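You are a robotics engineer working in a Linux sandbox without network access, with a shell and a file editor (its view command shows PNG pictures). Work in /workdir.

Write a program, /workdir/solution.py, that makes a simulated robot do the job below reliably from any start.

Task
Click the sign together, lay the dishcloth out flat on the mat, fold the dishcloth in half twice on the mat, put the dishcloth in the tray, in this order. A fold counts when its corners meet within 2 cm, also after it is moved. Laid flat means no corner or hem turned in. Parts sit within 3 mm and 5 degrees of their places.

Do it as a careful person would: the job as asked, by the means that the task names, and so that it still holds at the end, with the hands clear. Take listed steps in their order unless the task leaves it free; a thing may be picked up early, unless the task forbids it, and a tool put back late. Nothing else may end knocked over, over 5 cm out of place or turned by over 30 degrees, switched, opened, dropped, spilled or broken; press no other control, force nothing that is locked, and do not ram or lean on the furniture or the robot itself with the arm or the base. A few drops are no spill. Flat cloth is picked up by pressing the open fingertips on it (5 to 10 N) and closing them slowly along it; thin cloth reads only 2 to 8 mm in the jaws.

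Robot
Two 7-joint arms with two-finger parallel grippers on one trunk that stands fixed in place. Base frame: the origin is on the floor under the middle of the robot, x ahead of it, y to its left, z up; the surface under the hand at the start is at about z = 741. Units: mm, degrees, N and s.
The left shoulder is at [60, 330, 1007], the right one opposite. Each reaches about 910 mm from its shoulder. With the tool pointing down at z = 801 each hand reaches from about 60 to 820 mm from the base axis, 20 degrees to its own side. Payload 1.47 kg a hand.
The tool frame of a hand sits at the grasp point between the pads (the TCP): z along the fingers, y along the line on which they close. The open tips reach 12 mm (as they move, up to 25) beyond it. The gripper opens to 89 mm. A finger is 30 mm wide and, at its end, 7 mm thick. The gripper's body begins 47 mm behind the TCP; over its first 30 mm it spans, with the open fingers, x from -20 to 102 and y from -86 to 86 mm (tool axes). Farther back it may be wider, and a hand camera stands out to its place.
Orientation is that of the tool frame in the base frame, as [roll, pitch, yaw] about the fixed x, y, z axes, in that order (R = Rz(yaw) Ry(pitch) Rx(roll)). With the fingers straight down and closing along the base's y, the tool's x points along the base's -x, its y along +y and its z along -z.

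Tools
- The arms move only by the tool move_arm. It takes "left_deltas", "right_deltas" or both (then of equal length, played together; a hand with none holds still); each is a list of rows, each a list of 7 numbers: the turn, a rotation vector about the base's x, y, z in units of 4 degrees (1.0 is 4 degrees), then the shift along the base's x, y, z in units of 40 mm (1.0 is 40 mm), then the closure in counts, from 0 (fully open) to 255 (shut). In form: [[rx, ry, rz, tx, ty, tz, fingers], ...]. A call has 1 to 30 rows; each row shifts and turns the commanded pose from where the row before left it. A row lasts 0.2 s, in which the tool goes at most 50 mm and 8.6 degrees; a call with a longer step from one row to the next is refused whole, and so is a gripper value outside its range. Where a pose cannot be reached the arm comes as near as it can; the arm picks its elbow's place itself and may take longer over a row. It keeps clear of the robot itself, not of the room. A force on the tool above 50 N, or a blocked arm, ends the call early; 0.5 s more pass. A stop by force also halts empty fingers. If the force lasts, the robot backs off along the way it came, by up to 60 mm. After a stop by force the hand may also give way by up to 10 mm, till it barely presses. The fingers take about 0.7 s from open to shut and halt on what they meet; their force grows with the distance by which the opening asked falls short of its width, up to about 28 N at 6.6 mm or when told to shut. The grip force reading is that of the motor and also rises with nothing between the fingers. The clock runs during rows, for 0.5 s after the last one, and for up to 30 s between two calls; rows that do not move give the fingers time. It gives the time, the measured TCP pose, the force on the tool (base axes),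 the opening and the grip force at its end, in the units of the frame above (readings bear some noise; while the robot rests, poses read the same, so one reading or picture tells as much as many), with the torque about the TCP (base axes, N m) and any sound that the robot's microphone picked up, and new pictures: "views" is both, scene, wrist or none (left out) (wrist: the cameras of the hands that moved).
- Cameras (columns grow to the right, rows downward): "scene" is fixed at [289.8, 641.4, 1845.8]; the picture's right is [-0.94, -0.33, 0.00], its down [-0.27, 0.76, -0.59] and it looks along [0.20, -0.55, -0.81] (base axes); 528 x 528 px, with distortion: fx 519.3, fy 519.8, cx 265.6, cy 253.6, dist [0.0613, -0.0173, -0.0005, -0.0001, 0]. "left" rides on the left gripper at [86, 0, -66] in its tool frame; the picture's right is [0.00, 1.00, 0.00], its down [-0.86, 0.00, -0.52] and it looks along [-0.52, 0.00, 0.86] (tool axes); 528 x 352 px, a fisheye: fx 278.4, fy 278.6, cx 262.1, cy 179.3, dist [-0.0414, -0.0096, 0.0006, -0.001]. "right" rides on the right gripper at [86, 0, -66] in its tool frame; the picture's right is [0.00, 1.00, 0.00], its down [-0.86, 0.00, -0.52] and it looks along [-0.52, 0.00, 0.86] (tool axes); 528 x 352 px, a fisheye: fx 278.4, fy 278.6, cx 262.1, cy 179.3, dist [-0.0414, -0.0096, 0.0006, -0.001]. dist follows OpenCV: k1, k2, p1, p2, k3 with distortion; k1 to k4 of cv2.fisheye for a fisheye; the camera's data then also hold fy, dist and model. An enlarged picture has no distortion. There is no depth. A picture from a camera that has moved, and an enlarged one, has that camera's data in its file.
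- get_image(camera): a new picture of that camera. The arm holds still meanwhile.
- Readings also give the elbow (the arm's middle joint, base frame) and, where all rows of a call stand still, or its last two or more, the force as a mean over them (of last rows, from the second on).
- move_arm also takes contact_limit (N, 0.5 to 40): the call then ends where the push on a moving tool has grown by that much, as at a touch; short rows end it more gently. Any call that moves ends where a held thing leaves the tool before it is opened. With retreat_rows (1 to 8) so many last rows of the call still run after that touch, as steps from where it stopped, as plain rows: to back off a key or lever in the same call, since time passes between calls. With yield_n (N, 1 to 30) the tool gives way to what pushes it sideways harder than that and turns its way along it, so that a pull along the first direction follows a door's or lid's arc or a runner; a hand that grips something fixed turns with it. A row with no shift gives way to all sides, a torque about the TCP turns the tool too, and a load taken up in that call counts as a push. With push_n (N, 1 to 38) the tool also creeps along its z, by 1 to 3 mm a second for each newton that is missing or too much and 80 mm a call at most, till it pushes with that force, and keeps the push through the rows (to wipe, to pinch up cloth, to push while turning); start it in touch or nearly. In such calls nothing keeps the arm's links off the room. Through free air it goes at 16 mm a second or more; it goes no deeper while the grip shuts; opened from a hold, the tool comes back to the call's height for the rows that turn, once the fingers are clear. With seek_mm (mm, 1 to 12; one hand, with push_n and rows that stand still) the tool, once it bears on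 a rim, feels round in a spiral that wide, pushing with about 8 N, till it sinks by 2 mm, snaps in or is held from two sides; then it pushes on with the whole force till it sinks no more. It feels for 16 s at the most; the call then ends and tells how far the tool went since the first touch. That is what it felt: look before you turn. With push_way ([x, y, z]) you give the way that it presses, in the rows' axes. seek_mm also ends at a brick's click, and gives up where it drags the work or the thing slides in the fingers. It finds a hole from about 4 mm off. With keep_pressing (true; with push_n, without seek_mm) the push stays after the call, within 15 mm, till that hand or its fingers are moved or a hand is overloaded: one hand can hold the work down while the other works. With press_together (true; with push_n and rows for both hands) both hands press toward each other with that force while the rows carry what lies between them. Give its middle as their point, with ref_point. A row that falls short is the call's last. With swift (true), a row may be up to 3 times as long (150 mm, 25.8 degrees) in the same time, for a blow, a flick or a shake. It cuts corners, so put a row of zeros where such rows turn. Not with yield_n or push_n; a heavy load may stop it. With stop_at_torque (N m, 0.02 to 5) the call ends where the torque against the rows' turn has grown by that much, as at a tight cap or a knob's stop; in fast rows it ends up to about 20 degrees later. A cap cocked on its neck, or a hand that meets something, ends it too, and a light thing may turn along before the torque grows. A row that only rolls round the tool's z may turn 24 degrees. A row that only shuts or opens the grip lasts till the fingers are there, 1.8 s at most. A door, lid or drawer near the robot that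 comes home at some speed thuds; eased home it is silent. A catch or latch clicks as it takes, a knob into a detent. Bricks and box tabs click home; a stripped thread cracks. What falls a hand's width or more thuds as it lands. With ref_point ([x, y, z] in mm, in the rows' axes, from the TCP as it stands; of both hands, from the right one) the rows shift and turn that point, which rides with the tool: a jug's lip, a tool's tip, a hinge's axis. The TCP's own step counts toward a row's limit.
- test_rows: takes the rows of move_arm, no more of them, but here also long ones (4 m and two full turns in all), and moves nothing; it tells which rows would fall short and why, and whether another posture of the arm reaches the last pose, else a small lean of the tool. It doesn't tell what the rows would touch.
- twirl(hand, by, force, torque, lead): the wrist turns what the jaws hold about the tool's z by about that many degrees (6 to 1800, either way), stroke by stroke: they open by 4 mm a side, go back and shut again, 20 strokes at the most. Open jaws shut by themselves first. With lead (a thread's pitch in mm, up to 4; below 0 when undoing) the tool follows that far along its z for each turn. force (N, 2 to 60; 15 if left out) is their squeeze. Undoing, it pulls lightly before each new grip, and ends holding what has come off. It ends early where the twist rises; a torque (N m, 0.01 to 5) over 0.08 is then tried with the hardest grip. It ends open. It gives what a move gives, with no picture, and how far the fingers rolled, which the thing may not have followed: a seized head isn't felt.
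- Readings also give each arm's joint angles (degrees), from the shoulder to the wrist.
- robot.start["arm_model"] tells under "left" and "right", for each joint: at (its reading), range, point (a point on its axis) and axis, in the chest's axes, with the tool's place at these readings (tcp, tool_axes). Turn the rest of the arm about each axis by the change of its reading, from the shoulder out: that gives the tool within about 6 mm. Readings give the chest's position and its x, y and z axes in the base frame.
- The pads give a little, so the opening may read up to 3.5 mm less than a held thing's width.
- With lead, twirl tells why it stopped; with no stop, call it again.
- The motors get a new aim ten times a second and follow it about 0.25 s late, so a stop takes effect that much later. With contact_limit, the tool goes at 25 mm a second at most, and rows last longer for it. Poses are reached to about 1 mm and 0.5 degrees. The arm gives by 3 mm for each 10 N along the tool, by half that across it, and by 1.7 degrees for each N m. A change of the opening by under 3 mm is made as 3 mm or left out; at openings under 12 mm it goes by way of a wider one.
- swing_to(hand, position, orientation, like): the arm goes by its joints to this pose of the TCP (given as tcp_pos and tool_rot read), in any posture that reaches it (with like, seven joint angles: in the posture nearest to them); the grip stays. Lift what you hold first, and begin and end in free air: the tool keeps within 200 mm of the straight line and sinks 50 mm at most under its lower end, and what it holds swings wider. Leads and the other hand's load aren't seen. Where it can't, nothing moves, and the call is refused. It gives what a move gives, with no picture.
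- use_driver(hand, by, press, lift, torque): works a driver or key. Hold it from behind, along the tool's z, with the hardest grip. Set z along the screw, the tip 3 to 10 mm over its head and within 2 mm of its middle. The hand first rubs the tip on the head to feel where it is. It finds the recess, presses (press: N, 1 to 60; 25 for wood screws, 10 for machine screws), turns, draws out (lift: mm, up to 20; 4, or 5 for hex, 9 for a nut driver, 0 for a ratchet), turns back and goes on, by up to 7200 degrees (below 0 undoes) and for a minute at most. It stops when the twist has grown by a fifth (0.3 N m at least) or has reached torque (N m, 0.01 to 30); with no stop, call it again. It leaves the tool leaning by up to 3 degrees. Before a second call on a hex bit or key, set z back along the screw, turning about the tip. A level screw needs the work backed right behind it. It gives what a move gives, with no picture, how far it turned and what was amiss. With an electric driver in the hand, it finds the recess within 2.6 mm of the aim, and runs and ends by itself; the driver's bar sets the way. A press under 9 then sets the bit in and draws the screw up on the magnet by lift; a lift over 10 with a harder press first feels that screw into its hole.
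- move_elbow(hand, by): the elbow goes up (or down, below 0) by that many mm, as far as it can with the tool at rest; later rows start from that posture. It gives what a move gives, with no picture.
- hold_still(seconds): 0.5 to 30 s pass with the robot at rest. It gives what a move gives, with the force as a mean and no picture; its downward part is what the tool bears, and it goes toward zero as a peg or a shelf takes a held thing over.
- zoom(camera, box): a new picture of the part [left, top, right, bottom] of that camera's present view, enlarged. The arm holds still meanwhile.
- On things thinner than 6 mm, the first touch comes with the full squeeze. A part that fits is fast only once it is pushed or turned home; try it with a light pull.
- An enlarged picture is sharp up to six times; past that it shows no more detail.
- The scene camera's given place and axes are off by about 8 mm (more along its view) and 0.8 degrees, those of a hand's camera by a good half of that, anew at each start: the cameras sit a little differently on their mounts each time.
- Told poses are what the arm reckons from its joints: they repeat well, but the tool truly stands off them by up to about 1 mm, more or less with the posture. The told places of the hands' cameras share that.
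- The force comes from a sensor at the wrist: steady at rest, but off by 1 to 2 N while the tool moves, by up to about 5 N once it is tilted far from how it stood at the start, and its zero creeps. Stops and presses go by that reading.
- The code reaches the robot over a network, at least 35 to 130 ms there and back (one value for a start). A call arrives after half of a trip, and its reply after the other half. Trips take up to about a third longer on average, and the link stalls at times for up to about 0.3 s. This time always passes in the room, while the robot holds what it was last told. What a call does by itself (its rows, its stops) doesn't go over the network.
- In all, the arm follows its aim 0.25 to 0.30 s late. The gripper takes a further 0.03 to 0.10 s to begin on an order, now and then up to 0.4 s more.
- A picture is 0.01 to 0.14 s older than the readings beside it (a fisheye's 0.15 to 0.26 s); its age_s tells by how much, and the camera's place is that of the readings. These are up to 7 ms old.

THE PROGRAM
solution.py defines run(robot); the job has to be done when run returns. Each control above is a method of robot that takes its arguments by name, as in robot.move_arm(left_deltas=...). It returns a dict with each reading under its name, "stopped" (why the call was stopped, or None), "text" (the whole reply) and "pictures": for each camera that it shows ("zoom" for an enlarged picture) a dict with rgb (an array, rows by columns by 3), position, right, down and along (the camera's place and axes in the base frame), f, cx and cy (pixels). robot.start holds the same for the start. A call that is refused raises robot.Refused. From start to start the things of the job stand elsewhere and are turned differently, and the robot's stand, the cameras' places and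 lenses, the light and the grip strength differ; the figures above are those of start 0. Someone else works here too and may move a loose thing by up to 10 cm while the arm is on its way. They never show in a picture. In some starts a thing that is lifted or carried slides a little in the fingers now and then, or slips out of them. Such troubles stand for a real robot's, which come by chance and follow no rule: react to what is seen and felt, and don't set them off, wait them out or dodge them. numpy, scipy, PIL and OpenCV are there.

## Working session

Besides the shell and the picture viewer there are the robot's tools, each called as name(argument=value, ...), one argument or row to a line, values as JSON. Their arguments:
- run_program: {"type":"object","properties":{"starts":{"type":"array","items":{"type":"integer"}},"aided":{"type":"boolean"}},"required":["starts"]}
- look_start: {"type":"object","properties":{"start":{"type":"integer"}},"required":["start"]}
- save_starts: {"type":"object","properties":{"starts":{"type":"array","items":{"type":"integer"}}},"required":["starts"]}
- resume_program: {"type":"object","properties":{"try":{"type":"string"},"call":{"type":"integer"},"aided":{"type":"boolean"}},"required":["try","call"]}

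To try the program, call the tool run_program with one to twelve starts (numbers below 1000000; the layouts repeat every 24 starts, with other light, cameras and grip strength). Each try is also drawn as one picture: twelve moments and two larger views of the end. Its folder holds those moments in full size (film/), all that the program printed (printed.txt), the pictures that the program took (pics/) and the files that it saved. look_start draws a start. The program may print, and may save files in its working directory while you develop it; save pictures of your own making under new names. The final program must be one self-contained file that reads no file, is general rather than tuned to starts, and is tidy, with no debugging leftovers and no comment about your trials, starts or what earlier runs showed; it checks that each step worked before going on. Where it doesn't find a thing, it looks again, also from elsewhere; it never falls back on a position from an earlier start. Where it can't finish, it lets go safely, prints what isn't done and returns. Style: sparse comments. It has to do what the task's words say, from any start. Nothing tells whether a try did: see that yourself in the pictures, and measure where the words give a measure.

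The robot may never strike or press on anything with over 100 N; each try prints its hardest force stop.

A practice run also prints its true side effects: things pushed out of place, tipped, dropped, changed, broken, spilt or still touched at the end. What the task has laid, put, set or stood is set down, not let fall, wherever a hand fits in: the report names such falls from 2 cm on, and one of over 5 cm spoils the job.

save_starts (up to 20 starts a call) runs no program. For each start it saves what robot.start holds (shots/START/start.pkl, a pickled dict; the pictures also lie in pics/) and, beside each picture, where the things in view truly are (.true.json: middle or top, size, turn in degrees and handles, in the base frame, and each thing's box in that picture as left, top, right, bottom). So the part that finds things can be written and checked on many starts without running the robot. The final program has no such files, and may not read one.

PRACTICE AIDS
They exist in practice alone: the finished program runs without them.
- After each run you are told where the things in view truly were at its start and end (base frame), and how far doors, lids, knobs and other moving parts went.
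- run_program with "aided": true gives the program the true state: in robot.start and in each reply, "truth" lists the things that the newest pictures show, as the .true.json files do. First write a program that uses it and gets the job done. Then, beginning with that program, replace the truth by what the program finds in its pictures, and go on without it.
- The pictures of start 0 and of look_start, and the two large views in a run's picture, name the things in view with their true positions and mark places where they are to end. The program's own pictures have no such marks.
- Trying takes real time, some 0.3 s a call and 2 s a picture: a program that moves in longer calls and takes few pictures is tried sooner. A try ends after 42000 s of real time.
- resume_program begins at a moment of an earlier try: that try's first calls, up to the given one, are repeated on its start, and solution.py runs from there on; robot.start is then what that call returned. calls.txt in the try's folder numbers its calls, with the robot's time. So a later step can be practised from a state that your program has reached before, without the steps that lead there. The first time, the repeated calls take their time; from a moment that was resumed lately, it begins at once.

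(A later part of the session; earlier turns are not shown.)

```bash
cd /workdir; cat src/e_chart.py src/f_plan.py
```

```text
# ---------------------------------------------------------------- finding things

# Ranges of log R/G, log B/G and log G, each less the table's own.
SHADES = {
    "table": ((-0.09, 0.06), (-0.10, 0.20), (-1.2, 0.5)),
    "mat": ((0.04, 0.135), (-0.32, -0.19), (-0.3, 0.55)),
    "tray": ((-0.12, 0.055), (-0.45, -0.17), (0.2, 2)),
    "paper": ((0.11, 0.25), (-0.30, -0.12), (0.05, 2)),
    "black": ((0.08, 0.26), (-0.25, -0.09), (-1.5, -0.1)),
    "steel": ((0.09, 0.24), (-0.225, -0.08), (0.0, 2)),
    "red": ((0.62, 3), (-0.45, 0.05), (-1.5, 0.3)),
    "yellow": ((0.1, 0.55), (-3, -0.58), (-1, 2)),
    "brown": ((0.27, 0.62), (-0.95, -0.37), (-0.9, 0.6)),
    "cloth": ((0.145, 3), (-0.37, -0.19), (-1.3, 2)),
}
CELL = 2.0
KIT = ((Foot, 1), (Card, 1), (Clip, 1), (Frame, 1), (Post, 2))
OUTLOOKS = {"left": ((430, 400), (640, 420), (640, 140)), "right": ((640, -60), (640, -350), (440, -130))}


def shades(view):
    """The picture's colours less those of the table, which is the bluest large thing in it."""
    r, g, b = np.log(cv2.GaussianBlur(view.rgb, (0, 0), 0.9) + 4).transpose(2, 0, 1)
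    colours = np.stack([r - g, b - g, g], -1)
    lit = colours[g > np.percentile(g, 90) - 1.3]
    blueness = lit[:, 1] - lit[:, 0]
    mode = np.percentile(blueness, 96)
    for _ in range(3):
        mode = np.median(blueness[np.abs(blueness - mode) < 0.08])
    return colours - np.median(lit[np.abs(blueness - mode) < 0.08], 0)


def grown(mask, mm):
    """The mask grown by so many millimetres, or shrunk if below zero."""
    if mm < 0:
        return ~grown(~mask, -mm)
    return cv2.distanceTransform(np.uint8(~mask), cv2.DIST_L2, 5) <= mm / CELL


def largest(mask):
    _, labels, stats, _ = cv2.connectedComponentsWithStats(np.uint8(mask))
    return labels == 1 + stats[1:, 4].argmax() if len(stats) > 1 else mask


def footprint(pieces, half):
    mask = np.zeros((2 * half + 1, 2 * half + 1), np.uint8)
    for piece in pieces:
        cv2.fillConvexPoly(mask, cv2.convexHull(np.int32((piece[:, 1::-1] / CELL + half) * 16)), 1, shift=4)
    return mask > 0


def share(layer, mask):
    """The mean of a layer under a mask, for each place of the mask."""
    return cv2.filter2D(layer, -1, np.float32(mask) / mask.sum(), borderType=cv2.BORDER_CONSTANT)


class Chart:
    """The table seen from above, put together from wide pictures."""

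    def __init__(self, views, low=(130, -720), high=(1030, 800)):
        self.views = views
        self.grid = np.stack(np.meshgrid(*(np.arange(a, a + (b - a) // (4 * CELL) * 4 * CELL - 1, CELL) for a, b in zip(low[:2], high[:2])), indexing="ij"), -1)
        self.colours = [shades(view) for view in views]
        self.free = [~own_hand(view, 5 if view.mount.any() else 16) & (colours[..., 2] > -1.7)
                     for view, colours in zip(views, self.colours)]

    def cover(self, pieces, margin=5):
        """Leaves out whatever these pieces account for."""
        self.free = [free & ~stencil(view, pieces, margin) for view, free in zip(self.views, self.free)]

    def layer(self, shade, z):
        """For each cell at this height, how far the pictures show this shade there; steep views count most."""
        coarse = cv2.resize(self.grid, None, fx=0.25, fy=0.25)
        points = np.dstack([coarse, np.full(coarse.shape[:2], z)])
        low, high = np.transpose(SHADES[shade])
        shown, seen = 0, 0.02
        for view, colours, free in zip(self.views, self.colours, self.free):
            pixels, weight = (cv2.resize(np.float32(values), self.grid.shape[1::-1])
                              for values in (view.project(points), unit(view.origin - points)[..., 2] ** 6))
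            match = ((colours > low) & (colours < high)).all(-1) & free
            both = cv2.remap(np.float32(np.dstack([match, free])), pixels, None, cv2.INTER_LINEAR)
            shown, seen = shown + both[..., 0] * weight, seen + both[..., 1] * weight
        return shown / seen

    def best(self, score, yaws):
        """The best value, place and yaw of a map that is made for each yaw."""
        found = []
        for yaw in yaws:
            values = score(turn(Z, yaw))
            cell = np.unravel_index(values.argmax(), values.shape)
            found.append((values[cell], at(self.grid[cell], TABLE), yaw))
        return max(found, key=lambda way: way[0])

    def slab(self, evidence, size, yaws):
        piece = block((-size[0] / 2, size[0] / 2), (-size[1] / 2, size[1] / 2), (0,))

        def score(R):
            return share(evidence, footprint([piece @ R.T], int(norm(piece[0]) / CELL) + 2))

        return self.best(score, self.best(score, yaws)[2] + np.arange(-2, 2.1, 0.5))

    def find(self, kind, allowed):
        """Score and pose for each way in which such a part may lie, the likeliest first."""
        found = [(self.spot(kind, R, allowed), handicap) for R, handicap in kind.lies]
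        return [way[0] for way in sorted(found, key=lambda way: way[1] - way[0][0])]

    def spot(self, kind, R, allowed):
        """Score and pose of the likeliest part of this kind that lies in orientation R, at any yaw."""
        model = kind(Z * 0, R)
        pieces = placed(model.solid, -model.centre, R)
        floor, top = np.vstack(pieces)[:, 2].min(), np.vstack(pieces)[:, 2].max()
        cuts = [(self.layer(kind.shade, round(TABLE + kind.raised + (top - floor) * level)),
                 [piece * kind.core for piece in pieces if piece[:, 2].min() <= floor + (top - floor) * level <= piece[:, 2].max()])
                for level in kind.levels]
        clutter = 0.5 * self.layer("cloth", 741) + self.layer("brown", 750) if kind is Post else 0

        def score(spin):
            masks = [footprint(placed(cut, 0, spin), 44) for _, cut in cuts]
            around = grown(masks[0], 20) & ~grown(masks[0], 10)
            inside = np.mean([share(layer, mask) for (layer, _), mask in zip(cuts, masks)], 0)
            return (inside - share(0.7 * cuts[0][0] + clutter, around)) * allowed

        value, p, yaw = self.best(score, range(0, 360 if kind is Frame else 180, 10))
        return value, (p + Z * (kind.raised - floor) - turn(Z, yaw) @ model.centre, turn(Z, yaw) @ R)


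def look_over(rig, shift=0):
    """Wide pictures of the whole table, each with the camera that took it."""
    views = {}
    for hand in rig.hands:
        hand.other.park()
        hand.grip(89)
        for place in OUTLOOKS[hand.side]:
            place = at(place, TABLE) + shift * Y - abs(shift) * X
            R = tool(0 if place[0] > 560 else hand.outward(place), 31)
            hand.go(hand.eye.pose(place, R, 390), R)
            views[hand.eye.wide()] = hand.eye
    return views


def find_furniture(rig, chart):
    """Places the table's edges, the mat, the leaflet and the carton."""
    table, paper = chart.layer("table", 741), chart.layer("paper", 741)
    rig.low, rig.high = np.percentile(chart.grid[grown(grown(table > 0.5, -8), 8)], (0.05, 99.95), axis=0)
    sure, p, yaw = chart.slab(chart.layer("mat", 741) - table, (330, 460), range(-16, 17, 4))
    rig.mat = at(p, MAT), yaw

    def foot_line(R):
        bands = ([block((0, 24), (-210, 210), (0,))], [block((-20, 0), (-210, 210), (0,))],
                 [block((0, 24), (212 * s, 240 * s), (0,)) for s in (1, -1)])
        return sum(share(layer, footprint(placed(band, 0, R), 130)) for layer, band in zip((paper, table, table / 2), bands))

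    upright, p, yaw = chart.best(foot_line, range(-40, 41, 2))
    if sure < 0.5 or upright < 1.5:
        raise Failed("the mat and the leaflet are not in sight")
    R = turn(Z, yaw)
    rig.fixtures = {"leaflet": [Box(p + R @ (96 + 46 * s, 0, 133), R @ turn(Y, -19 * s), (12, 424, 284)) for s in (1, -1)]}
    brown = largest(grown(grown(chart.layer("brown", 810) > 0.5, -25), 25))
    if brown.any():
        middle, size, yaw = cv2.minAreaRect(np.float32(chart.grid[brown]))
        rig.fixtures["carton"] = [Box(at(middle, TABLE + 58), turn(Z, yaw), (*np.maximum(np.add(size, 30), 200), 116))]


def find_tray(rig, chart):
    evidence = chart.layer("tray", 803) - chart.layer("table", 803) - chart.layer("mat", 803)
    sure, p, yaw = chart.slab(evidence, (406, 274), range(-90, 90, 4))
    if sure < 0.35:
        raise Failed("the tray is not in sight")
    rig.fixtures["tray"] = [Box(p + Z * 32, turn(Z, yaw), (412, 280, 64))]


def mask_known(rig, chart, sought=None):
    """Covers all that is known in the pictures and returns the cells in which a part could be."""
    lettering = Box(rig.mat[0] - heading(rig.mat[1]) * 141, turn(Z, rig.mat[1]), (16, 120, 1))
    for view, free in zip(chart.views, chart.free):
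        ground = view.onto(np.indices(view.size).T, TABLE)[..., :2]
        free &= ((ground > rig.low + 10) & (ground < rig.high - 10)).all(-1)
    for box in itertools.chain([lettering], *(boxes for name, boxes in rig.fixtures.items()
                                              if name != "block" or type(sought) is not Card)):
        chart.cover([box.lattice()], 4)
    for part in rig.parts:
        if not part.stands_on(sought):
            chart.cover(part.pieces(), 2)
    allowed = ((chart.grid > rig.low + 25) & (chart.grid < rig.high - 25)).all(-1)
    return allowed & (rig.fixtures["leaflet"][0].distance(np.dstack([chart.grid, np.full(allowed.shape, TABLE)])) > 4)


def find_parts(rig, views):
    """Adds the parts that are not accounted for, leaving out places where a closer look has shown nothing."""
    chart = Chart(views, rig.low, rig.high)
    free = mask_known(rig, chart) * np.clip(1.25 - norm(chart.grid - rig.mat[0][:2]) / 1500, 0, 1)
    for kind, count in KIT:
        allowed = free.copy()
        for part in rig.doubted:
            allowed *= (norm(chart.grid - part.centre[:2]) > 30) | (type(part) is not kind)
        for _ in range(count - len(rig.all(kind))):
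            sure, pose = chart.find(kind, allowed)[0]
            if sure > 0.33:
                rig.parts.append(kind(*pose))
                chart.cover(rig.parts[-1].pieces(), 6)


def settle_on(rig, part, views, reach):
    """Fits a part that rests on the table; returns the share of its outline that the pictures confirm."""
    lean, rise = 3 if part.name == "card" else 0, 0.3 if views[0].mount.any() else 5
    return measure(rig, part, views, (reach, reach, rise), (lean, 0, reach),
                   [r for r in (12, 8, 5, 3, 2, 1, 0.6) if r <= 1.5 * reach], turn(Z, bearing(part.R[:, 0])))


def recognise(rig, part, eye):
    """Searches for the part around its last place and measures it."""
    kind, before = type(part), part.pose
    chart = Chart([eye.wide()], part.centre - 170, part.centre + 170)
    nearness = np.clip(1.1 - norm(chart.grid - part.centre[:2]) / 400, 0, 1)
    found = chart.find(kind, mask_known(rig, chart, part) * nearness)
    if found[0][0] < 0.25:
        return False
    sightings = [kind(p, R @ turn(Z, 180) if kind is Foot and R[:, 0] @ part.R[:, 0] < 0 else R)
                 for sure, (p, R) in found[:None if rig.disturbed else 1] if sure > 0.25]
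    view, fits = eye.zoom(sightings[0].centre, 170), []
    for guess in (guess for sighting in sightings for guess in sighting.guesses()):
        part.place(*guess)
        fits.append((settle_on(rig, part, [view], 6) - 0.17 * (kind is Post and part.upright), part.pose))
    support, pose = max(fits, key=lambda way: way[0])
    part.confirmed = support > 0.63
    part.place(*(pose if part.confirmed else before))
    if part.confirmed:
        part.read(view)
        chart.cover(part.pieces(), 3)
        cloth = grown(grown(chart.layer("cloth", TABLE + 5) > 0.5, -6), 6)
        part.touches_cloth = (cloth & (norm(chart.grid - part.centre[:2]) < 30)).sum() > 10
        dbg2('near cloth', part.name, np.min(norm(chart.grid - part.centre[:2])[cloth], initial=200).round(), part.touches_cloth)  #dbg
        if kind is Card:
            rig.fixtures["block"] = [Box(at(part.p, TABLE + 10), turn(Z, bearing(part.R[:, 0])), (76, 28, 20))]
    return part.confirmed


def inspect(rig, part):
    """Looks at a part from close by, from several places if need be; tells whether it is there."""
    hands = sorted((hand for hand in rig.hands if not hand.held), key=lambda hand: norm(part.p - hand.chain.shoulder))
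    tried = []
    for hand in hands:
        spots = hand.eye.vantages(part.centre, hand.outward(part.p) + np.arange(-70, 71, 35), (20, 35, 50), (250,), alone=True)

        def drawback(spot):
            ray = unit(part.centre - spot[0] - spot[1] @ hand.eye.place)
            return (spot[3] + 8 * (1 + ray[2]) + 12 * abs(abs(ray @ part.R[:, 1]) - part.facing)
                    + sum(max(0, 40 - norm(turn_between(R, spot[1]))) for R in tried) / 4)

        for _ in range(min(len(spots), 3 - len(tried))):
            spot = min(spots, key=drawback)
            tried.append(spot[1])
            hand.other.park()
            hand.grip(89)
            hand.go(*spot[:3])
            if recognise(rig, part, hand.eye):
                return True
    return False


def take_stock(rig, views, kinds):
    """Finds parts in the wide pictures and keeps those of these kinds only if a closer look bears them out."""
    for _ in range(4):
        find_parts(rig, views)
        wrong = [part for kind in kinds for part in rig.all(kind) if not (part.host or part.confirmed or inspect(rig, part))]
        rig.doubted += wrong
        rig.parts = [part for part in rig.parts if part not in wrong]
        if not wrong:
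            return


def survey(rig):
    """Charts the table and calibrates both cameras on the sign's foot."""
    views = {}
    for shift in (0, 60, -60):
        views.update(look_over(rig, shift))
        try:
            chart = Chart(list(views))
            find_furniture(rig, chart)
            find_tray(rig, chart)
            take_stock(rig, list(views), [Foot])
            for foot, hand in itertools.product(rig.all(Foot), rig.hands):
                if not hand.eye.calibrated:
                    calibrate(hand, foot)
        except Failed as why:
            print(f"Looking again: {why}.")
        if all(hand.eye.calibrated for hand in rig.hands):
            break
        rig.parts, rig.doubted = [], []
    else:
        raise Failed("the things on the table were not found")
    chart = Chart([view.mounted(eye.mount) for view, eye in views.items()])
    find_furniture(rig, chart)
    find_tray(rig, chart)
    rig.parts = rig.all(Foot)
    take_stock(rig, chart.views, [kind for kind, _ in KIT])


# ---------------------------------------------------------------- choosing grips

HOVER = 50.0


def compose(pose, local):
    return pose[0] + pose[1] @ local[0], pose[1] @ local[1]


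def opening_for(width):
    return float(np.clip(width + 15, 28, 89))


def effort(hand, grips, poses, part=None, least_gap=2):
    """How hard each grip is in each pose, infinite if impossible: as the part is taken, or as the given part is held."""
    cost, free = np.full((len(grips), len(poses)), np.inf), []
    for (i, grip), (j, pose) in itertools.product(enumerate(grips), enumerate(poses)):
        p, R = compose(pose, grip.hold if part else grip.take)
        if norm(p - 240 * R[:, 2] - hand.chain.shoulder) > 760 or R[2, 2] > -0.1:
            continue
        balls = hand.shape(p + np.outer((0, 0.4, 1), Z * HOVER), np.tile(R, (3, 1, 1)), opening_for(grip.width))
        above = balls[0, :, 2] - balls[0, :, 3] - TABLE
        gap = hand.rig.clearance(balls, [part], floor=False).min()
        if gap > least_gap and above.min() > -1 and above[balls[0, :, 3] > 8].min() > 5:
            free.append((i, j, p, R, max(0, 6 - gap) / 2))
    if free:
        i, j, p, R, tight = map(np.array, zip(*free))
        q, strain = hand.chain.postures(p, R)
        strain = np.maximum(strain, hand.chain.solve(p + Z * HOVER, R, q, relax=0)[1])
        clear = hand.rig.clearance(hand.chain.links(q), [part]) > 10
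        cost[i, j] = np.where((strain < 25) & clear, strain + tight, np.inf)
    return cost


def best_few(hand, grips, cost, count):
    order = np.argsort(cost)[:min(count, np.isfinite(cost).sum())]
    return hand, [grips[i] for i in order], np.array(cost)[order]


def cheapest(ways, poses, part):
    """For each pose, the (cost, hand, grip) that brings the part there best."""
    best = [(np.inf, None, None)] * len(poses)
    for hand, grips, cost in ways:
        total = effort(hand, grips, poses, part) + cost[:, None]
        for j in range(len(poses) if grips else 0):
            if total[:, j].min() < best[j][0]:
                best[j] = total[:, j].min(), hand, grips[total[:, j].argmin()]
    return best


def makeshifts(part, grip):
    """Ways round an obstacle: the jaws skewed so that they turn the part as they close, or set off to one side."""
    for side in (1, -1):
        if grip.width < 40:
            skew, tips = turn(part.R[2], 16 * side), grip.take[0] + grip.take[1][:, 2] * 15
            yield grip._replace(take=(tips + skew @ (grip.take[0] - tips), skew @ grip.take[1]), firm=False)
        else:
            yield grip._replace(**{name: (p + R[:, 0] * 9 * side, R) for name, (p, R) in (("take", grip.take), ("hold", grip.hold))})


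def plan(rig, part, seat, spot, cramped=False):
    """Hand, grip, pose and whether that is the seat; if not, it is a pose on the spot from which the seat is in reach."""
    seats = [(seat[0], seat[1] @ turn(Z, spin)) for spin in part.spins]
    grips = part.grips()
    grips += [other for grip in grips for other in makeshifts(part, grip) if cramped]
    costs = [(hand, effort(hand, grips, [part.pose], least_gap=-6 if cramped else 2)[:, 0] + [grip.drawback for grip in grips])
             for hand in rig.hands]
    firm = [best_few(hand, grips, np.where([grip.firm for grip in grips], cost, np.inf), 20) for hand, cost in costs]
    plans = [(*way, pose, True) for way, pose in zip(cheapest(firm, seats, part), seats)]
    rests = part.rests(spot)
    if min(way[0] for way in plans) > 9 and rests:
        finals = [grip for grip in type(part)(*rests[0]).grips() if grip.firm and grip.drawback < 2]
        onward = [best_few(hand, finals, effort(hand, finals, seats, part).min(1) + [grip.drawback for grip in finals], 4)
                  for hand in rig.hands]
        first = cheapest([best_few(hand, grips, cost, 8) for hand, cost in costs], rests, part)
        for (cost, hand, grip), then, pose in zip(first, cheapest(onward, rests, part), rests):
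            plans.append((0.6 * (cost + then[0]) + 5, hand, grip, pose, False))
    best = min(plans, key=lambda way: way[0])
    if best[0] < 60:
        return best[1:]
    if cramped:
        part.confirmed = False
        raise Failed(f"no hand can take the {part.name}")
    return plan(rig, part, seat, spot, True)
```

```bash
cd /workdir; cat src/g_sign.py
```

```text
# ---------------------------------------------------------------- handling the parts

SEATS = ((Post, Foot, (32, 0, 14)), (Post, Foot, (-32, 0, 14)), (Frame, Foot, (0, 0, 74)),
         (Card, Frame, (0, 0, 17)), (Clip, Card, (0, 0, 50)))


def locate(rig, kind):
    """A loose part of this kind; the table is searched again, and from under the cloth, if none is known."""
    for shift in (0, 60, -60, None):
        for part in sorted(rig.all(kind), key=lambda part: part.fumbled):
            if not part.host:
                if (part.confirmed or inspect(rig, part)) and part.touches_cloth and type(part) is not Card:
                    uncover(rig)
                if part.confirmed or inspect(rig, part):
                    return part
                rig.parts.remove(part)
        if shift is None:
            raise Hopeless(f"the {kind.__name__.lower()} was not found")
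        if shift == 60 or not (shift or rig.dropped):
            uncover(rig)
        rig.doubted = []
        take_stock(rig, list(look_over(rig, shift)), [kind])


def pick(hand, part, grip):
    p, R = compose(part.pose, grip.take)
    part.confirmed, part.fumbled = False, part.fumbled + 1
    hand.other.park()
    hand.grip(opening_for(grip.width))
    hand.go(p + Z * HOVER, R)
    if settle_on(hand.rig, part, [hand.eye.zoom(part.centre, 130)], 4) < (0.62 if part.fumbled == 1 else 0.42):
        raise Failed(f"the {part.name} has been moved")
    p, R = compose(part.pose, grip.take)
    hand.move(p + Z * 35, R, rest=1)
    hand.play(hand.line(p, step=5), contact_limit=5)
    if hand.p[2] < p[2] + 3:
        hand.grip(0)
    if not -4.5 < hand.width - grip.width < 2.5 or hand.width < 0.3:
        hand.grip(opening_for(grip.width))
        hand.move(hand.aim_p + Z * HOVER)
        raise Failed(f"the {part.name} was not gripped")
    R = hand.R @ grip.hold[1].T
    part.place(hand.p - R @ grip.hold[0], R, holder=hand)
    hand.held, hand.squeezed = part, float(hand.width)
    hand.move(hand.aim_p + Z * 18, step=4)
    hand.move(hand.aim_p + Z * (HOVER - 18), step=12)


def still_held(hand):
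    if hand.width < hand.squeezed - min(2, hand.squeezed / 2):
        part, hand.held, hand.rig.dropped = hand.held, None, True
        hand.rig.parts.remove(part)
        raise Failed(f"the {part.name} slipped out of the fingers")


def tool_for(hand, pose):
    """The pose of the tool that brings the held part to this pose."""
    p, R = hand.held.local
    return pose[0] - pose[1] @ R.T @ p, pose[1] @ R.T


def let_go(hand, pose, host=None):
    hand.grip(opening_for(hand.squeezed))
    part, hand.held = hand.held, None
    part.place(*pose, host=host)
    top = max(piece[:, 2].max() for piece in part.pieces())
    hand.move(at(hand.aim_p, max(hand.aim_p[2] + HOVER, top + 40)), step=12)


def set_down(hand, pose):
    p, R = tool_for(hand, pose)
    hand.go(p + Z * HOVER, R)
    still_held(hand)
    hand.move(p + Z * 14)
    hand.play(hand.line(p - Z * 3, step=3), contact_limit=2.5)
    let_go(hand, pose)


def watch(hand, point):
    """Brings the other camera to look at the point along this hand's closing line; returns the cameras that see it."""
    watcher = hand.other
    watcher.grip(89)
    spots = watcher.eye.vantages(point, watcher.outward(point) + np.arange(-60, 61, 20), (50, 65, 78), (270, 340), 8)
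    arm = hand.body(hand.q[None], hand.width)[0]
    arm = arm[arm[:, 3] > 10]

    def drawback(spot):
        camera = spot[0] + spot[1] @ watcher.eye.place
        line = np.linspace(camera, point, 12)[:-1, None]
        gap = (norm(line - arm[:, :3]) - arm[:, 3]).min()
        return (spot[3] + 12 * (1 - abs(unit(point - camera) @ hand.R[:, 1])) + max(0, 30 - gap) / 4
                + max(0, 45 - watcher.room(spot[2][None], 89)[0]) / 4)

    for spot in sorted(spots, key=drawback)[:3]:
        try:
            watcher.go(*spot[:3])
            return [hand.eye, watcher.eye]
        except Failed:
            continue
    return [hand.eye]


def sight_in(hand, eyes, foot, host):
    """Measures the held part and the sign with both cameras."""
    rig, part = hand.rig, hand.held
    views = [eye.zoom(part.centre, 140) for eye in eyes]
    if measure(rig, part, views, (4, 0.5, 4), (0.3, 4, 0.3), axes=hand.R) < 0.6:
        if measure(rig, part, views, (10, 0.5, 10), (0.5, 15, 0.5), (20, 16, 12, 8, 5, 3, 2, 1, 0.6), hand.R) < 0.42:
            raise Failed(f"the {part.name} is not seen in the fingers")
    views = [eye.zoom((foot.centre + host.centre) / 2, 170 + host.p[2] - TABLE) for eye in eyes]
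    if settle_on(rig, foot, views, 6) < 0.35:
        raise Failed("the foot has been moved")
    if host is not foot:
        views = [eye.zoom(host.centre, 140) for eye in eyes]
        measure(rig, host, views, (0.7, 0.7, 0.7), (0.7, 0.3, 0.5), (3, 2, 1, 0.6), host.R)


def click_in(hand, foot, host, seat):
    """Fits the held part into its seat, which is given in the host's frame."""
    part = hand.held
    p, R = tool_for(hand, compose(host.pose, seat))
    hand.other.park()
    hand.go(p + Z * HOVER, R)
    still_held(hand)
    eyes = watch(hand, (part.centre + compose(host.pose, seat)[0]) / 2)
    sight_in(hand, eyes, foot, host)
    pose = compose(host.pose, seat)
    p, R = tool_for(hand, pose)
    for along, across in ((0, 0), (0, 1), (0, -1), (1.3, 0), (-1.3, 0), (0, 2), (0, -2)):
        hand.home_in(p + host.R @ (along, across, 0) + Z * (part.travel + 5), R)
        zero = hand.force
        hand.play(hand.line(hand.aim_p - Z * (part.travel + 6), step=2), contact_limit=3)
        dbg(part.name, along, across, 'left', hand.p - p, hand.force)  #dbg
        if hand.p[2] > p[2] + part.resists:
            bear_down(hand, zero, 6, p[2])
            dbg('  pushed', hand.p - p, hand.force)  #dbg
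        if hand.p[2] < p[2] + part.resists:
            break
    else:
        raise Failed(f"the {part.name} does not go in")
    home = bear_down(hand, zero, part.takes, p[2] - 5)
    let_go(hand, pose, host)
    if not home:
        press_home(hand.rig, part)


def bear_down(hand, zero, limit, lowest):
    """Pushes straight down till a click is heard or the limit is reached, then eases off; tells whether it got so far.

    Under load the arm gives outward and pitches, which would jam the part; each step takes that back.
    """
    p, R, aim_R, home = hand.p, hand.R, hand.aim_R, False
    way = -Z - 0.27 * heading(hand.outward(p))
    for _ in range(20):
        sideways = at(0.3 * (hand.force - zero) + (p - hand.p) * (0.3 if hand.held else 1), 0)
        step = (hand.aim_p + min(3.5, limit / 3) * way + sideways, R @ hand.R.T @ hand.aim_R, None)
        stopped = hand.play([step, (None, None, None)])
        dbg2('     ', (hand.p - p).round(1), (hand.force - zero).round(1), stopped or '', 'snap' if 'snap' in hand.rig.reading['text'] else '')  #dbg
        home = "snap" in hand.rig.reading["text"] or (hand.force - zero)[2] > limit
        if home or stopped or hand.p[2] < lowest:
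            break
    hand.play(hand.line(hand.p, aim_R, rows=4))
    return home


def press_home(rig, part):
    """Presses on the part from above with the shut fingertips, or with their lower edge where the tool has to lean."""
    top, lift, ways = part.p + part.R[:, 2] * part.crown, Z * (part.height - part.crown + 30), []
    tilts = np.repeat((0, 15, 30), 4)
    tools = np.array([tool(bearing(part.R[:, 0]) + spin, tilt) for spin, tilt in zip(itertools.cycle((0, 90, 180, 270)), tilts)])
    places = top - tools[:, :, 2] * tip(0) + tools[:, :, 0] * 14 * (tilts > 0)[:, None]
    for hand in rig.hands:
        q, strain = hand.chain.postures(places, tools)
        strain = np.maximum(strain, hand.chain.solve(places + lift, tools, q, relax=0)[1])
        cost = strain + tilts / 5 + 100 * (hand.room(q, 0, [other for other in rig.parts if other.host], alone=True) < 5)
        cost += 50 * (part.crown < part.height) * (np.abs(tools[:, :, 0] @ part.R[:, 0]) > 0.5) * (tilts > 0)
        ways.append((cost.min(), hand, places[cost.argmin()], tools[cost.argmin()]))
    _, hand, p, R = min(ways, key=lambda way: way[0])
    hand.other.park()
    hand.grip(0)
    hand.go(p + lift, R)
    hand.home_in(p + Z * 14, R)
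    zero = hand.force
    hand.play(hand.line(hand.aim_p - Z * 17, step=3), contact_limit=3)
    dbg('press left', hand.p - p, hand.side, round(np.degrees(np.arccos(-R[2, 2]))))  #dbg
    home = bear_down(hand, zero, 38, p[2] - 6)
    hand.move(p + lift)
    return home


def proudness(rig, part):
    """How far a fitted part stands above its seat; None if it is not seen there."""
    foot, seat = rig.all(Foot)[0], part.local
    hands = sorted(rig.hands, key=lambda hand: norm(part.p - hand.chain.shoulder))
    for hand in hands:
        spots = hand.eye.vantages(part.centre, hand.outward(part.p) + np.arange(-40, 41, 20), (50, 65), (260,), alone=True)
        for spot in sorted(spots, key=lambda spot: spot[3] + 6 * abs(spot[1][:, 0] @ foot.R[:, 0]) - 4 * spot[1][2, 2])[:1]:
            hand.other.park()
            hand.grip(89)
            hand.go(*spot[:3])
            views = [hand.eye.zoom((part.centre + foot.centre) / 2, 150 + part.p[2] - TABLE)]
            rig.parts.remove(part)
            settle_on(rig, foot, views, 4)
            rig.parts.append(part)
            support = measure(rig, part, views, (0.7, 0.5, 5), (0.5, 1.5, 0.5), axes=part.R)
            proud, part.local = part.local[0][2] - seat[0][2], seat
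            dbg('check', part.name, round(support, 2), round(proud, 1))  #dbg
            if support > 0.5:
                return proud
    return None


def back_off(rig):
    """Takes both hands up and away from whatever they are close to."""
    for hand in rig.hands:
        hand.aim_p, hand.aim_R = hand.p, hand.R
        if hand.held is None and hand.opening < 20:
            hand.grip(45)
        if hand.room(hand.q[None], hand.width, alone=True)[0] < 25:
            hand.play(hand.line(hand.p + Z * 60, step=12))


def free_spot(rig):
    spots = np.array([rig.mat[0] + (dx, dy, 0) for dx in (0, -70, 60) for dy in (-40, -130, 40)])
    return spots[np.minimum(rig.clearance(np.c_[spots, np.zeros(len(spots))][:, None], floor=False), 130).argmax()]


def make_sure(rig, part):
    """Looks at a fitted part and presses it home if it stands proud."""
    for _ in range(3):
        proud = proudness(rig, part)
        if proud is None:
            rig.parts.remove(part)
            rig.dropped = True
            raise Failed(f"the {part.name} is not in its place")
        if proud < 2:
            return
        press_home(rig, part)
    raise Hopeless(f"the {part.name} does not go home")


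def mount(rig, kind, host, place):
    """Gets one part into its place on the host, picking up from wherever a failed attempt has left off."""
    foot, seat, troubles = rig.all(Foot)[0], (np.array(place, float), np.eye(3)), 0
    for _ in range(10):
        hand = next((hand for hand in rig.hands if hand.held), None)
        fitted = [part for part in rig.all(kind) if part.host and norm(part.local[0] - place) < 10]
        try:
            if fitted:
                return make_sure(rig, fitted[0])
            if hand:
                still_held(hand)
                if not inspect(rig, foot):
                    raise Failed("the foot was not found")
                if troubles % 2 == 0 and hand.held.rests(foot.p):
                    put_aside(hand)
                    continue
            else:
                part = locate(rig, kind)
                hand, grip, pose, final = plan(rig, part, compose(host.pose, seat), free_spot(rig))
                dbg('PLAN', part.name, hand.side, final)  #dbg
                pick(hand, part, grip)
                if not final:
                    set_down(hand, pose)
                    continue
                seat = seat[0], host.R.T @ pose[1]
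            click_in(hand, foot, host, seat)
        except Failed as why:
            print(f"Trying again: {why}.")
            troubles += 1
            back_off(rig)
    raise Hopeless(f"the {kind.__name__.lower()} could not be fitted")


def put_aside(hand):
    """Sets the held part down on the mat in the way that suits the arm best."""
    part = hand.held
    rests = part.rests(free_spot(hand.rig))
    rests += [(p, R @ turn(Z, spin)) for p, R in rests for spin in part.spins if type(part) is Post]
    hold = (-part.local[1].T @ part.local[0], part.local[1].T)
    hand.held = None
    cost = effort(hand, [Grip(hold, hold, hand.squeezed, True, 0)], rests, part)[0]
    hand.held = part
    if not np.isfinite(cost.min()):
        raise Failed(f"the {part.name} cannot be set down")
    hand.other.park()
    set_down(hand, rests[cost.argmin()])


def build_sign(rig):
    for kind, host, place in SEATS:
        mount(rig, kind, next(part for part in rig.all(host) if host is Foot or part.host), place)
```

```bash
cd /workdir; cat src/h_cloth.py
```

```text
# ---------------------------------------------------------------- seeing the cloth

OPEN, HALF, QUARTER = (400, 282), (400, 141), (200, 141)
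CORNERS = np.array([(-1, -1), (1, -1), (1, 1), (-1, 1)])


class Cloth:
    """The cloth's outline as a rectangle of the given size; x runs along it, to the left or away from the robot."""

    def __init__(self, chart, size):
        fabric, ground = chart.layer("cloth", MAT + 1), sum(chart.layer(shade, MAT + 1) for shade in ("mat", "table", "tray"))
        ground = np.minimum(ground, 1)
        mask = largest(grown(grown(grown(fabric > 0.5, 3), -8), 5))
        self.size, self.area = np.array(size, float), mask.sum() * CELL ** 2
        self.match, self.p, self.yaw = chart.slab(np.float32(mask) - ground, size, range(-44, 136, 4))
        fall = np.dstack(np.gradient(cv2.GaussianBlur(np.float32(mask), (0, 0), 1.5)))
        rim = mask & ~grown(mask, -CELL) & grown(ground > 0.5, 8)
        self.rim = (chart.grid[rim] - unit(fall[rim] + 1e-9) * CELL / 2 - self.p[:2]) @ self.R[:2, :2]
        self.corners = np.array([self.point(self.corner(signs)) for signs in CORNERS])

    R = property(lambda self: turn(Z, self.yaw))

    @property
    def warp(self):
        """How far the worst corner lies from that of a true rectangle."""
        ideal, seen = (CORNERS * self.size / 2) @ (1, 1j), (self.corners - self.corners.mean(0)) @ (1, 1j, 0)
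        return np.abs(seen - ideal * np.exp(1j * np.angle(np.vdot(ideal, seen)))).max()

    def is_neat(self, match=0.88):
        return self.match > match and 0.9 < self.area / self.size.prod() < 1.15

    def point(self, local):
        return at(self.p + self.R[:, :2] @ local, MAT)

    def edge(self, axis, sign, place, reach=40):
        """Where the outline crosses this axis on this side, at a place along the other axis."""
        across, along = self.rim[:, axis], self.rim[:, 1 - axis]
        near = ((np.abs(across - sign * self.size[axis] / 2) < 25) & (np.abs(along - place) < reach)
                & (np.abs(along) < self.size[1 - axis] / 2 - 14))
        if near.sum() < 8:
            return sign * self.size[axis] / 2
        return least_squares(lambda v: v[0] + v[1] * (along[near] - place) - across[near],
                             (np.median(across[near]), 0), loss="soft_l1").x[0]

    def span(self, place, side):
        """How far the outline reaches to this side, at a place along it."""
        near = (np.abs(self.rim[:, 0] - place) < 15) & (self.rim[:, 1] * side > 40)
        return np.median(self.rim[near, 1]) if near.any() else side * self.size[1] / 2

    def corner(self, signs):
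        return np.array([self.edge(axis, signs[axis], signs[1 - axis] * self.size[1 - axis] / 2, 90) for axis in (0, 1)])


def look_down(hand, place):
    """A list with a wide picture of this place from above; it is empty if the hand cannot get there."""
    spots = hand.eye.vantages(place, (0, hand.outward(place)), (31, 40, 50), (400,), 12)
    hand.grip(89)
    for spot in sorted(spots, key=lambda spot: spot[3] + 10 * spot[1][2, 2] + 4 * abs(spot[1][1, 0]))[:2]:
        with contextlib.suppress(Failed):
            hand.go(*spot[:3])
            return [hand.eye.wide()]
    return []


def bare_chart(rig, views, leftmost=np.inf):
    if not views:
        raise Failed("no camera can be brought over the cloth")
    chart = Chart(views, rig.low - 12, np.minimum(rig.high, (np.inf, leftmost)))
    mask_known(rig, chart)
    return chart


def see_cloth(rig, centre, size):
    """Measures the cloth in a picture by each hand."""
    views = []
    for hand in rig.hands:
        hand.other.park()
        views += look_down(hand, centre + Y * hand.sign * size[0] / 5)
    return Cloth(bare_chart(rig, views), size)


# ---------------------------------------------------------------- laying the cloth out

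Stance = collections.namedtuple("Stance", "cost hand track posture bodies")


def stances(hand, tracks, opening, drawbacks=0, marks=7):
    """Those tracks of poses that the arm can follow, the easiest first."""
    marks = np.linspace(0, len(tracks[0]) - 1, marks).astype(int)
    p, R = (np.array([[track[i][k] for track in tracks] for i in marks]) for k in (0, 1))
    first, worst = hand.chain.postures(p[0] + Z * 60, R[0])
    q, bodies = first, []
    for pose in zip(p, R):
        q, strain = hand.chain.solve(*pose, q, relax=6)
        worst = np.maximum(worst, strain)
        bodies.append(hand.body(q, opening))
    bodies = np.stack(bodies, 1)
    gap = hand.rig.clearance(bodies, floor=False).min(1)
    cost = worst + np.maximum(0, 25 - gap) / 3 + drawbacks
    return [Stance(cost[i], hand, tracks[i], first[i], bodies[i]) for i in cost.argsort() if worst[i] < 15 and gap[i] > 4]


def easiest(choices):
    if not choices:
        raise Failed("the hand cannot reach the cloth")
    return min(choices, key=lambda stance: stance.cost)


def best_pair(lefts, rights, apart=45):
    """The easiest two stances in which the arms keep apart."""
    for pair in sorted(itertools.product(lefts, rights), key=lambda pair: pair[0].cost + pair[1].cost)[:1500]:
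        a, b = (stance.bodies[:, stance.bodies[0, :, 3] > 10] for stance in pair)
        if (norm(a[:, :, None, :3] - b[:, None, :, :3]) - a[:, :, None, 3] - b[:, None, :, 3]).min() > apart:
            return pair
    raise Failed("the hands cannot reach the cloth")


def together(hands, tracks, **options):
    """Plays the tracks to their ends; cloth that merely brushes past open fingers is no reason to stop."""
    rig = hands[0].rig
    while tracks[0]:
        stopped = rig.play(dict(zip(hands, tracks)), **options)
        if stopped and ("left the tool" not in stopped or all(track[0][2] is None and hand.opening == 0
                                                              for hand, track in zip(hands, tracks))):
            raise Failed(stopped)
        tracks = [track[rig.rows_played:] for track in tracks]


def approach(chosen, opening):
    """Brings the hands to just above the beginnings of their tracks."""
    hands = [stance.hand for stance in chosen]
    order = sorted(chosen, key=lambda stance: stance.hand.sign * stance.track[0][0][1])
    order[0].hand.other.park()
    for stance in order:
        stance.hand.grip(opening)
        stance.hand.go(stance.track[0][0] + Z * 60, stance.track[0][1], stance.posture)
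    together(hands, [[(stance.track[0][0] + Z * z, None, None) for z in (40, 22, 10, 5, 5)] for stance in chosen])
    return hands


def rise(hands):
    together(hands, [[(hand.aim_p + Z * z, None, None) for z in (8, 20, 40, 65, 90)] for hand in hands])


def pressings(hand, way, places):
    """Stances for pressing on one of these places of the cloth (along, across, drawback) as it goes its way."""
    tracks, drawbacks = [], []
    for (along, across, drawback), spin, tilt in itertools.product(places, range(0, 360, 45), (0, 22)):
        tips = [at(pose, MAT) + turn(Z, pose[2]) @ (along, across, 0) for pose in way]
        tools = [tool(pose[2] + spin, tilt) for pose in way]
        if min(p[0] for p in tips) > hand.rig.low[0] + 36:
            tracks.append([(p - R[:, 2] * tip(45) + Z * 15 * sin(tilt), R) for p, R in zip(tips, tools)])
            drawbacks.append(drawback + tilt / 3)
    return stances(hand, tracks, 45, np.array(drawbacks)) if tracks else []


def slide(chosen):
    """Draws the cloth along under the fingertips."""
    hands = approach(chosen, 45)
    press = dict(push_n=6, push_way=[0, 0, -1])
    together(hands, [[(None, None, None)] * 5 for _ in hands], **press)
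    together(hands, [[(at(p, stance.hand.aim_p[2]), R, None) for p, R in stance.track] for stance in chosen], **press)
    rise(hands)


def uncover(rig):
    """Draws the cloth back from the parts, as far as it can hang over the table's edge without sliding off."""
    if rig.uncovered:
        return
    cloth = see_cloth(rig, rig.mat[0] + Y * 350, OPEN)
    report(rig, cloth, 'cover')  #dbg
    far = (cloth.corners[1] + cloth.corners[2]) / 2
    pull = min(85, far[0] - rig.low[0] - 250)
    if pull > 20 and abs(cloth.yaw) < 40:
        way = np.linspace(at(cloth.p, cloth.yaw), at(cloth.p - X * pull, cloth.yaw), 8)
        choices = []
        for hand in rig.hands:
            sides = hand.sign * np.array([105, 75, 45])
            alongs = (rig.low[0] + 42 + pull - cloth.p[0] + sides * sin(cloth.yaw)) / cos(cloth.yaw)
            choices.append(pressings(hand, way, list(zip(alongs, sides, (0, 2, 5)))))
        slide(best_pair(*choices))
    rig.uncovered = True
    for part in rig.parts:
        part.confirmed &= norm(part.p - far) > 220


def way_round(cloth, centre, yaw):
    """Poses (x, y, yaw) that swing the cloth round its far corner, which first draws back from what stands behind."""
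    corner = np.array([200, -141, 0])
    start, end = cloth.p + cloth.R @ corner, centre + turn(Z, yaw) @ corner
    way = []
    for t in np.linspace(0, 1, 2 + int((7 * abs(yaw - cloth.yaw) + norm(end - start)) / 18)):
        shares = (min(1, 2.5 * t), t * t, 0) if start[0] > end[0] else (min(1, 2.5 * t), t, 0)
        now = cloth.yaw + (yaw - cloth.yaw) * t
        way.append(at(start + (end - start) * shares - turn(Z, now) @ corner, now))
    return way


def swing_round(rig, cloth, centre, yaw):
    way = way_round(cloth, centre, yaw)
    pair = best_pair(pressings(rig.left, way, [(160, -105, 0), (125, -105, 3), (160, -60, 3), (165, -10, 6)]),
                     pressings(rig.right, way, [(along, -105, along / 15 + 11) for along in range(-155, 70, 20)]))
    dbg('slide', [(float(s.cost.round(1)), fmt((s.track[0][0] - cloth.p) @ cloth.R)) for s in pair])  #dbg
    slide(pair)


def square_up(rig, cloth, centre, yaw):
    """Draws the two corners of one long edge to their places, which pulls the rest straight."""
    R = turn(Z, yaw)
    misses = CORNERS * OPEN / 2 - ((cloth.corners - centre) @ R)[:, :2]
    pair = max(((1, 0), (2, 3)), key=lambda pair: sum(norm(misses[i]) + misses[i, 1] * CORNERS[i, 1] for i in pair))
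    choices = []
    for hand, i in zip(rig.hands, pair):
        begin = cloth.corners[i] - R[:, :2] @ (CORNERS[i] * 36)
        end = begin + R[:, :2] @ (misses[i] + CORNERS[i] * (2, 0))
        choices.append(pressings(hand, np.linspace(at(begin, yaw), at(end, yaw), 8), [(0, 0, 0)]))
    dbg('square', pair, fmt(misses))  #dbg
    slide(best_pair(*choices))


def lay_out(rig, place):
    centre, yaw = rig.mat
    hem = centre + np.linspace((-141, -200, 10), (141, -200, 10), 9)
    goal = centre + Y * np.clip(35 - rig.fixtures["tray"][0].distance(hem).min(), 0, 14)
    for _ in range(6):
        cloth = see_cloth(rig, place, OPEN)
        report(rig, cloth, 'open')  #dbg
        on_mat = (np.abs((cloth.corners - centre) @ turn(Z, yaw))[:, :2] < (160, 226)).all()
        if on_mat and cloth.warp < 7:
            return cloth
        if norm(cloth.p - goal) > 45 or abs(cloth.yaw - yaw - 90) > 12:
            swing_round(rig, cloth, goal, yaw + 90)
        else:
            square_up(rig, cloth, goal, yaw + 90)
        place = centre
    raise Hopeless("the cloth could not be laid out on the mat")
```

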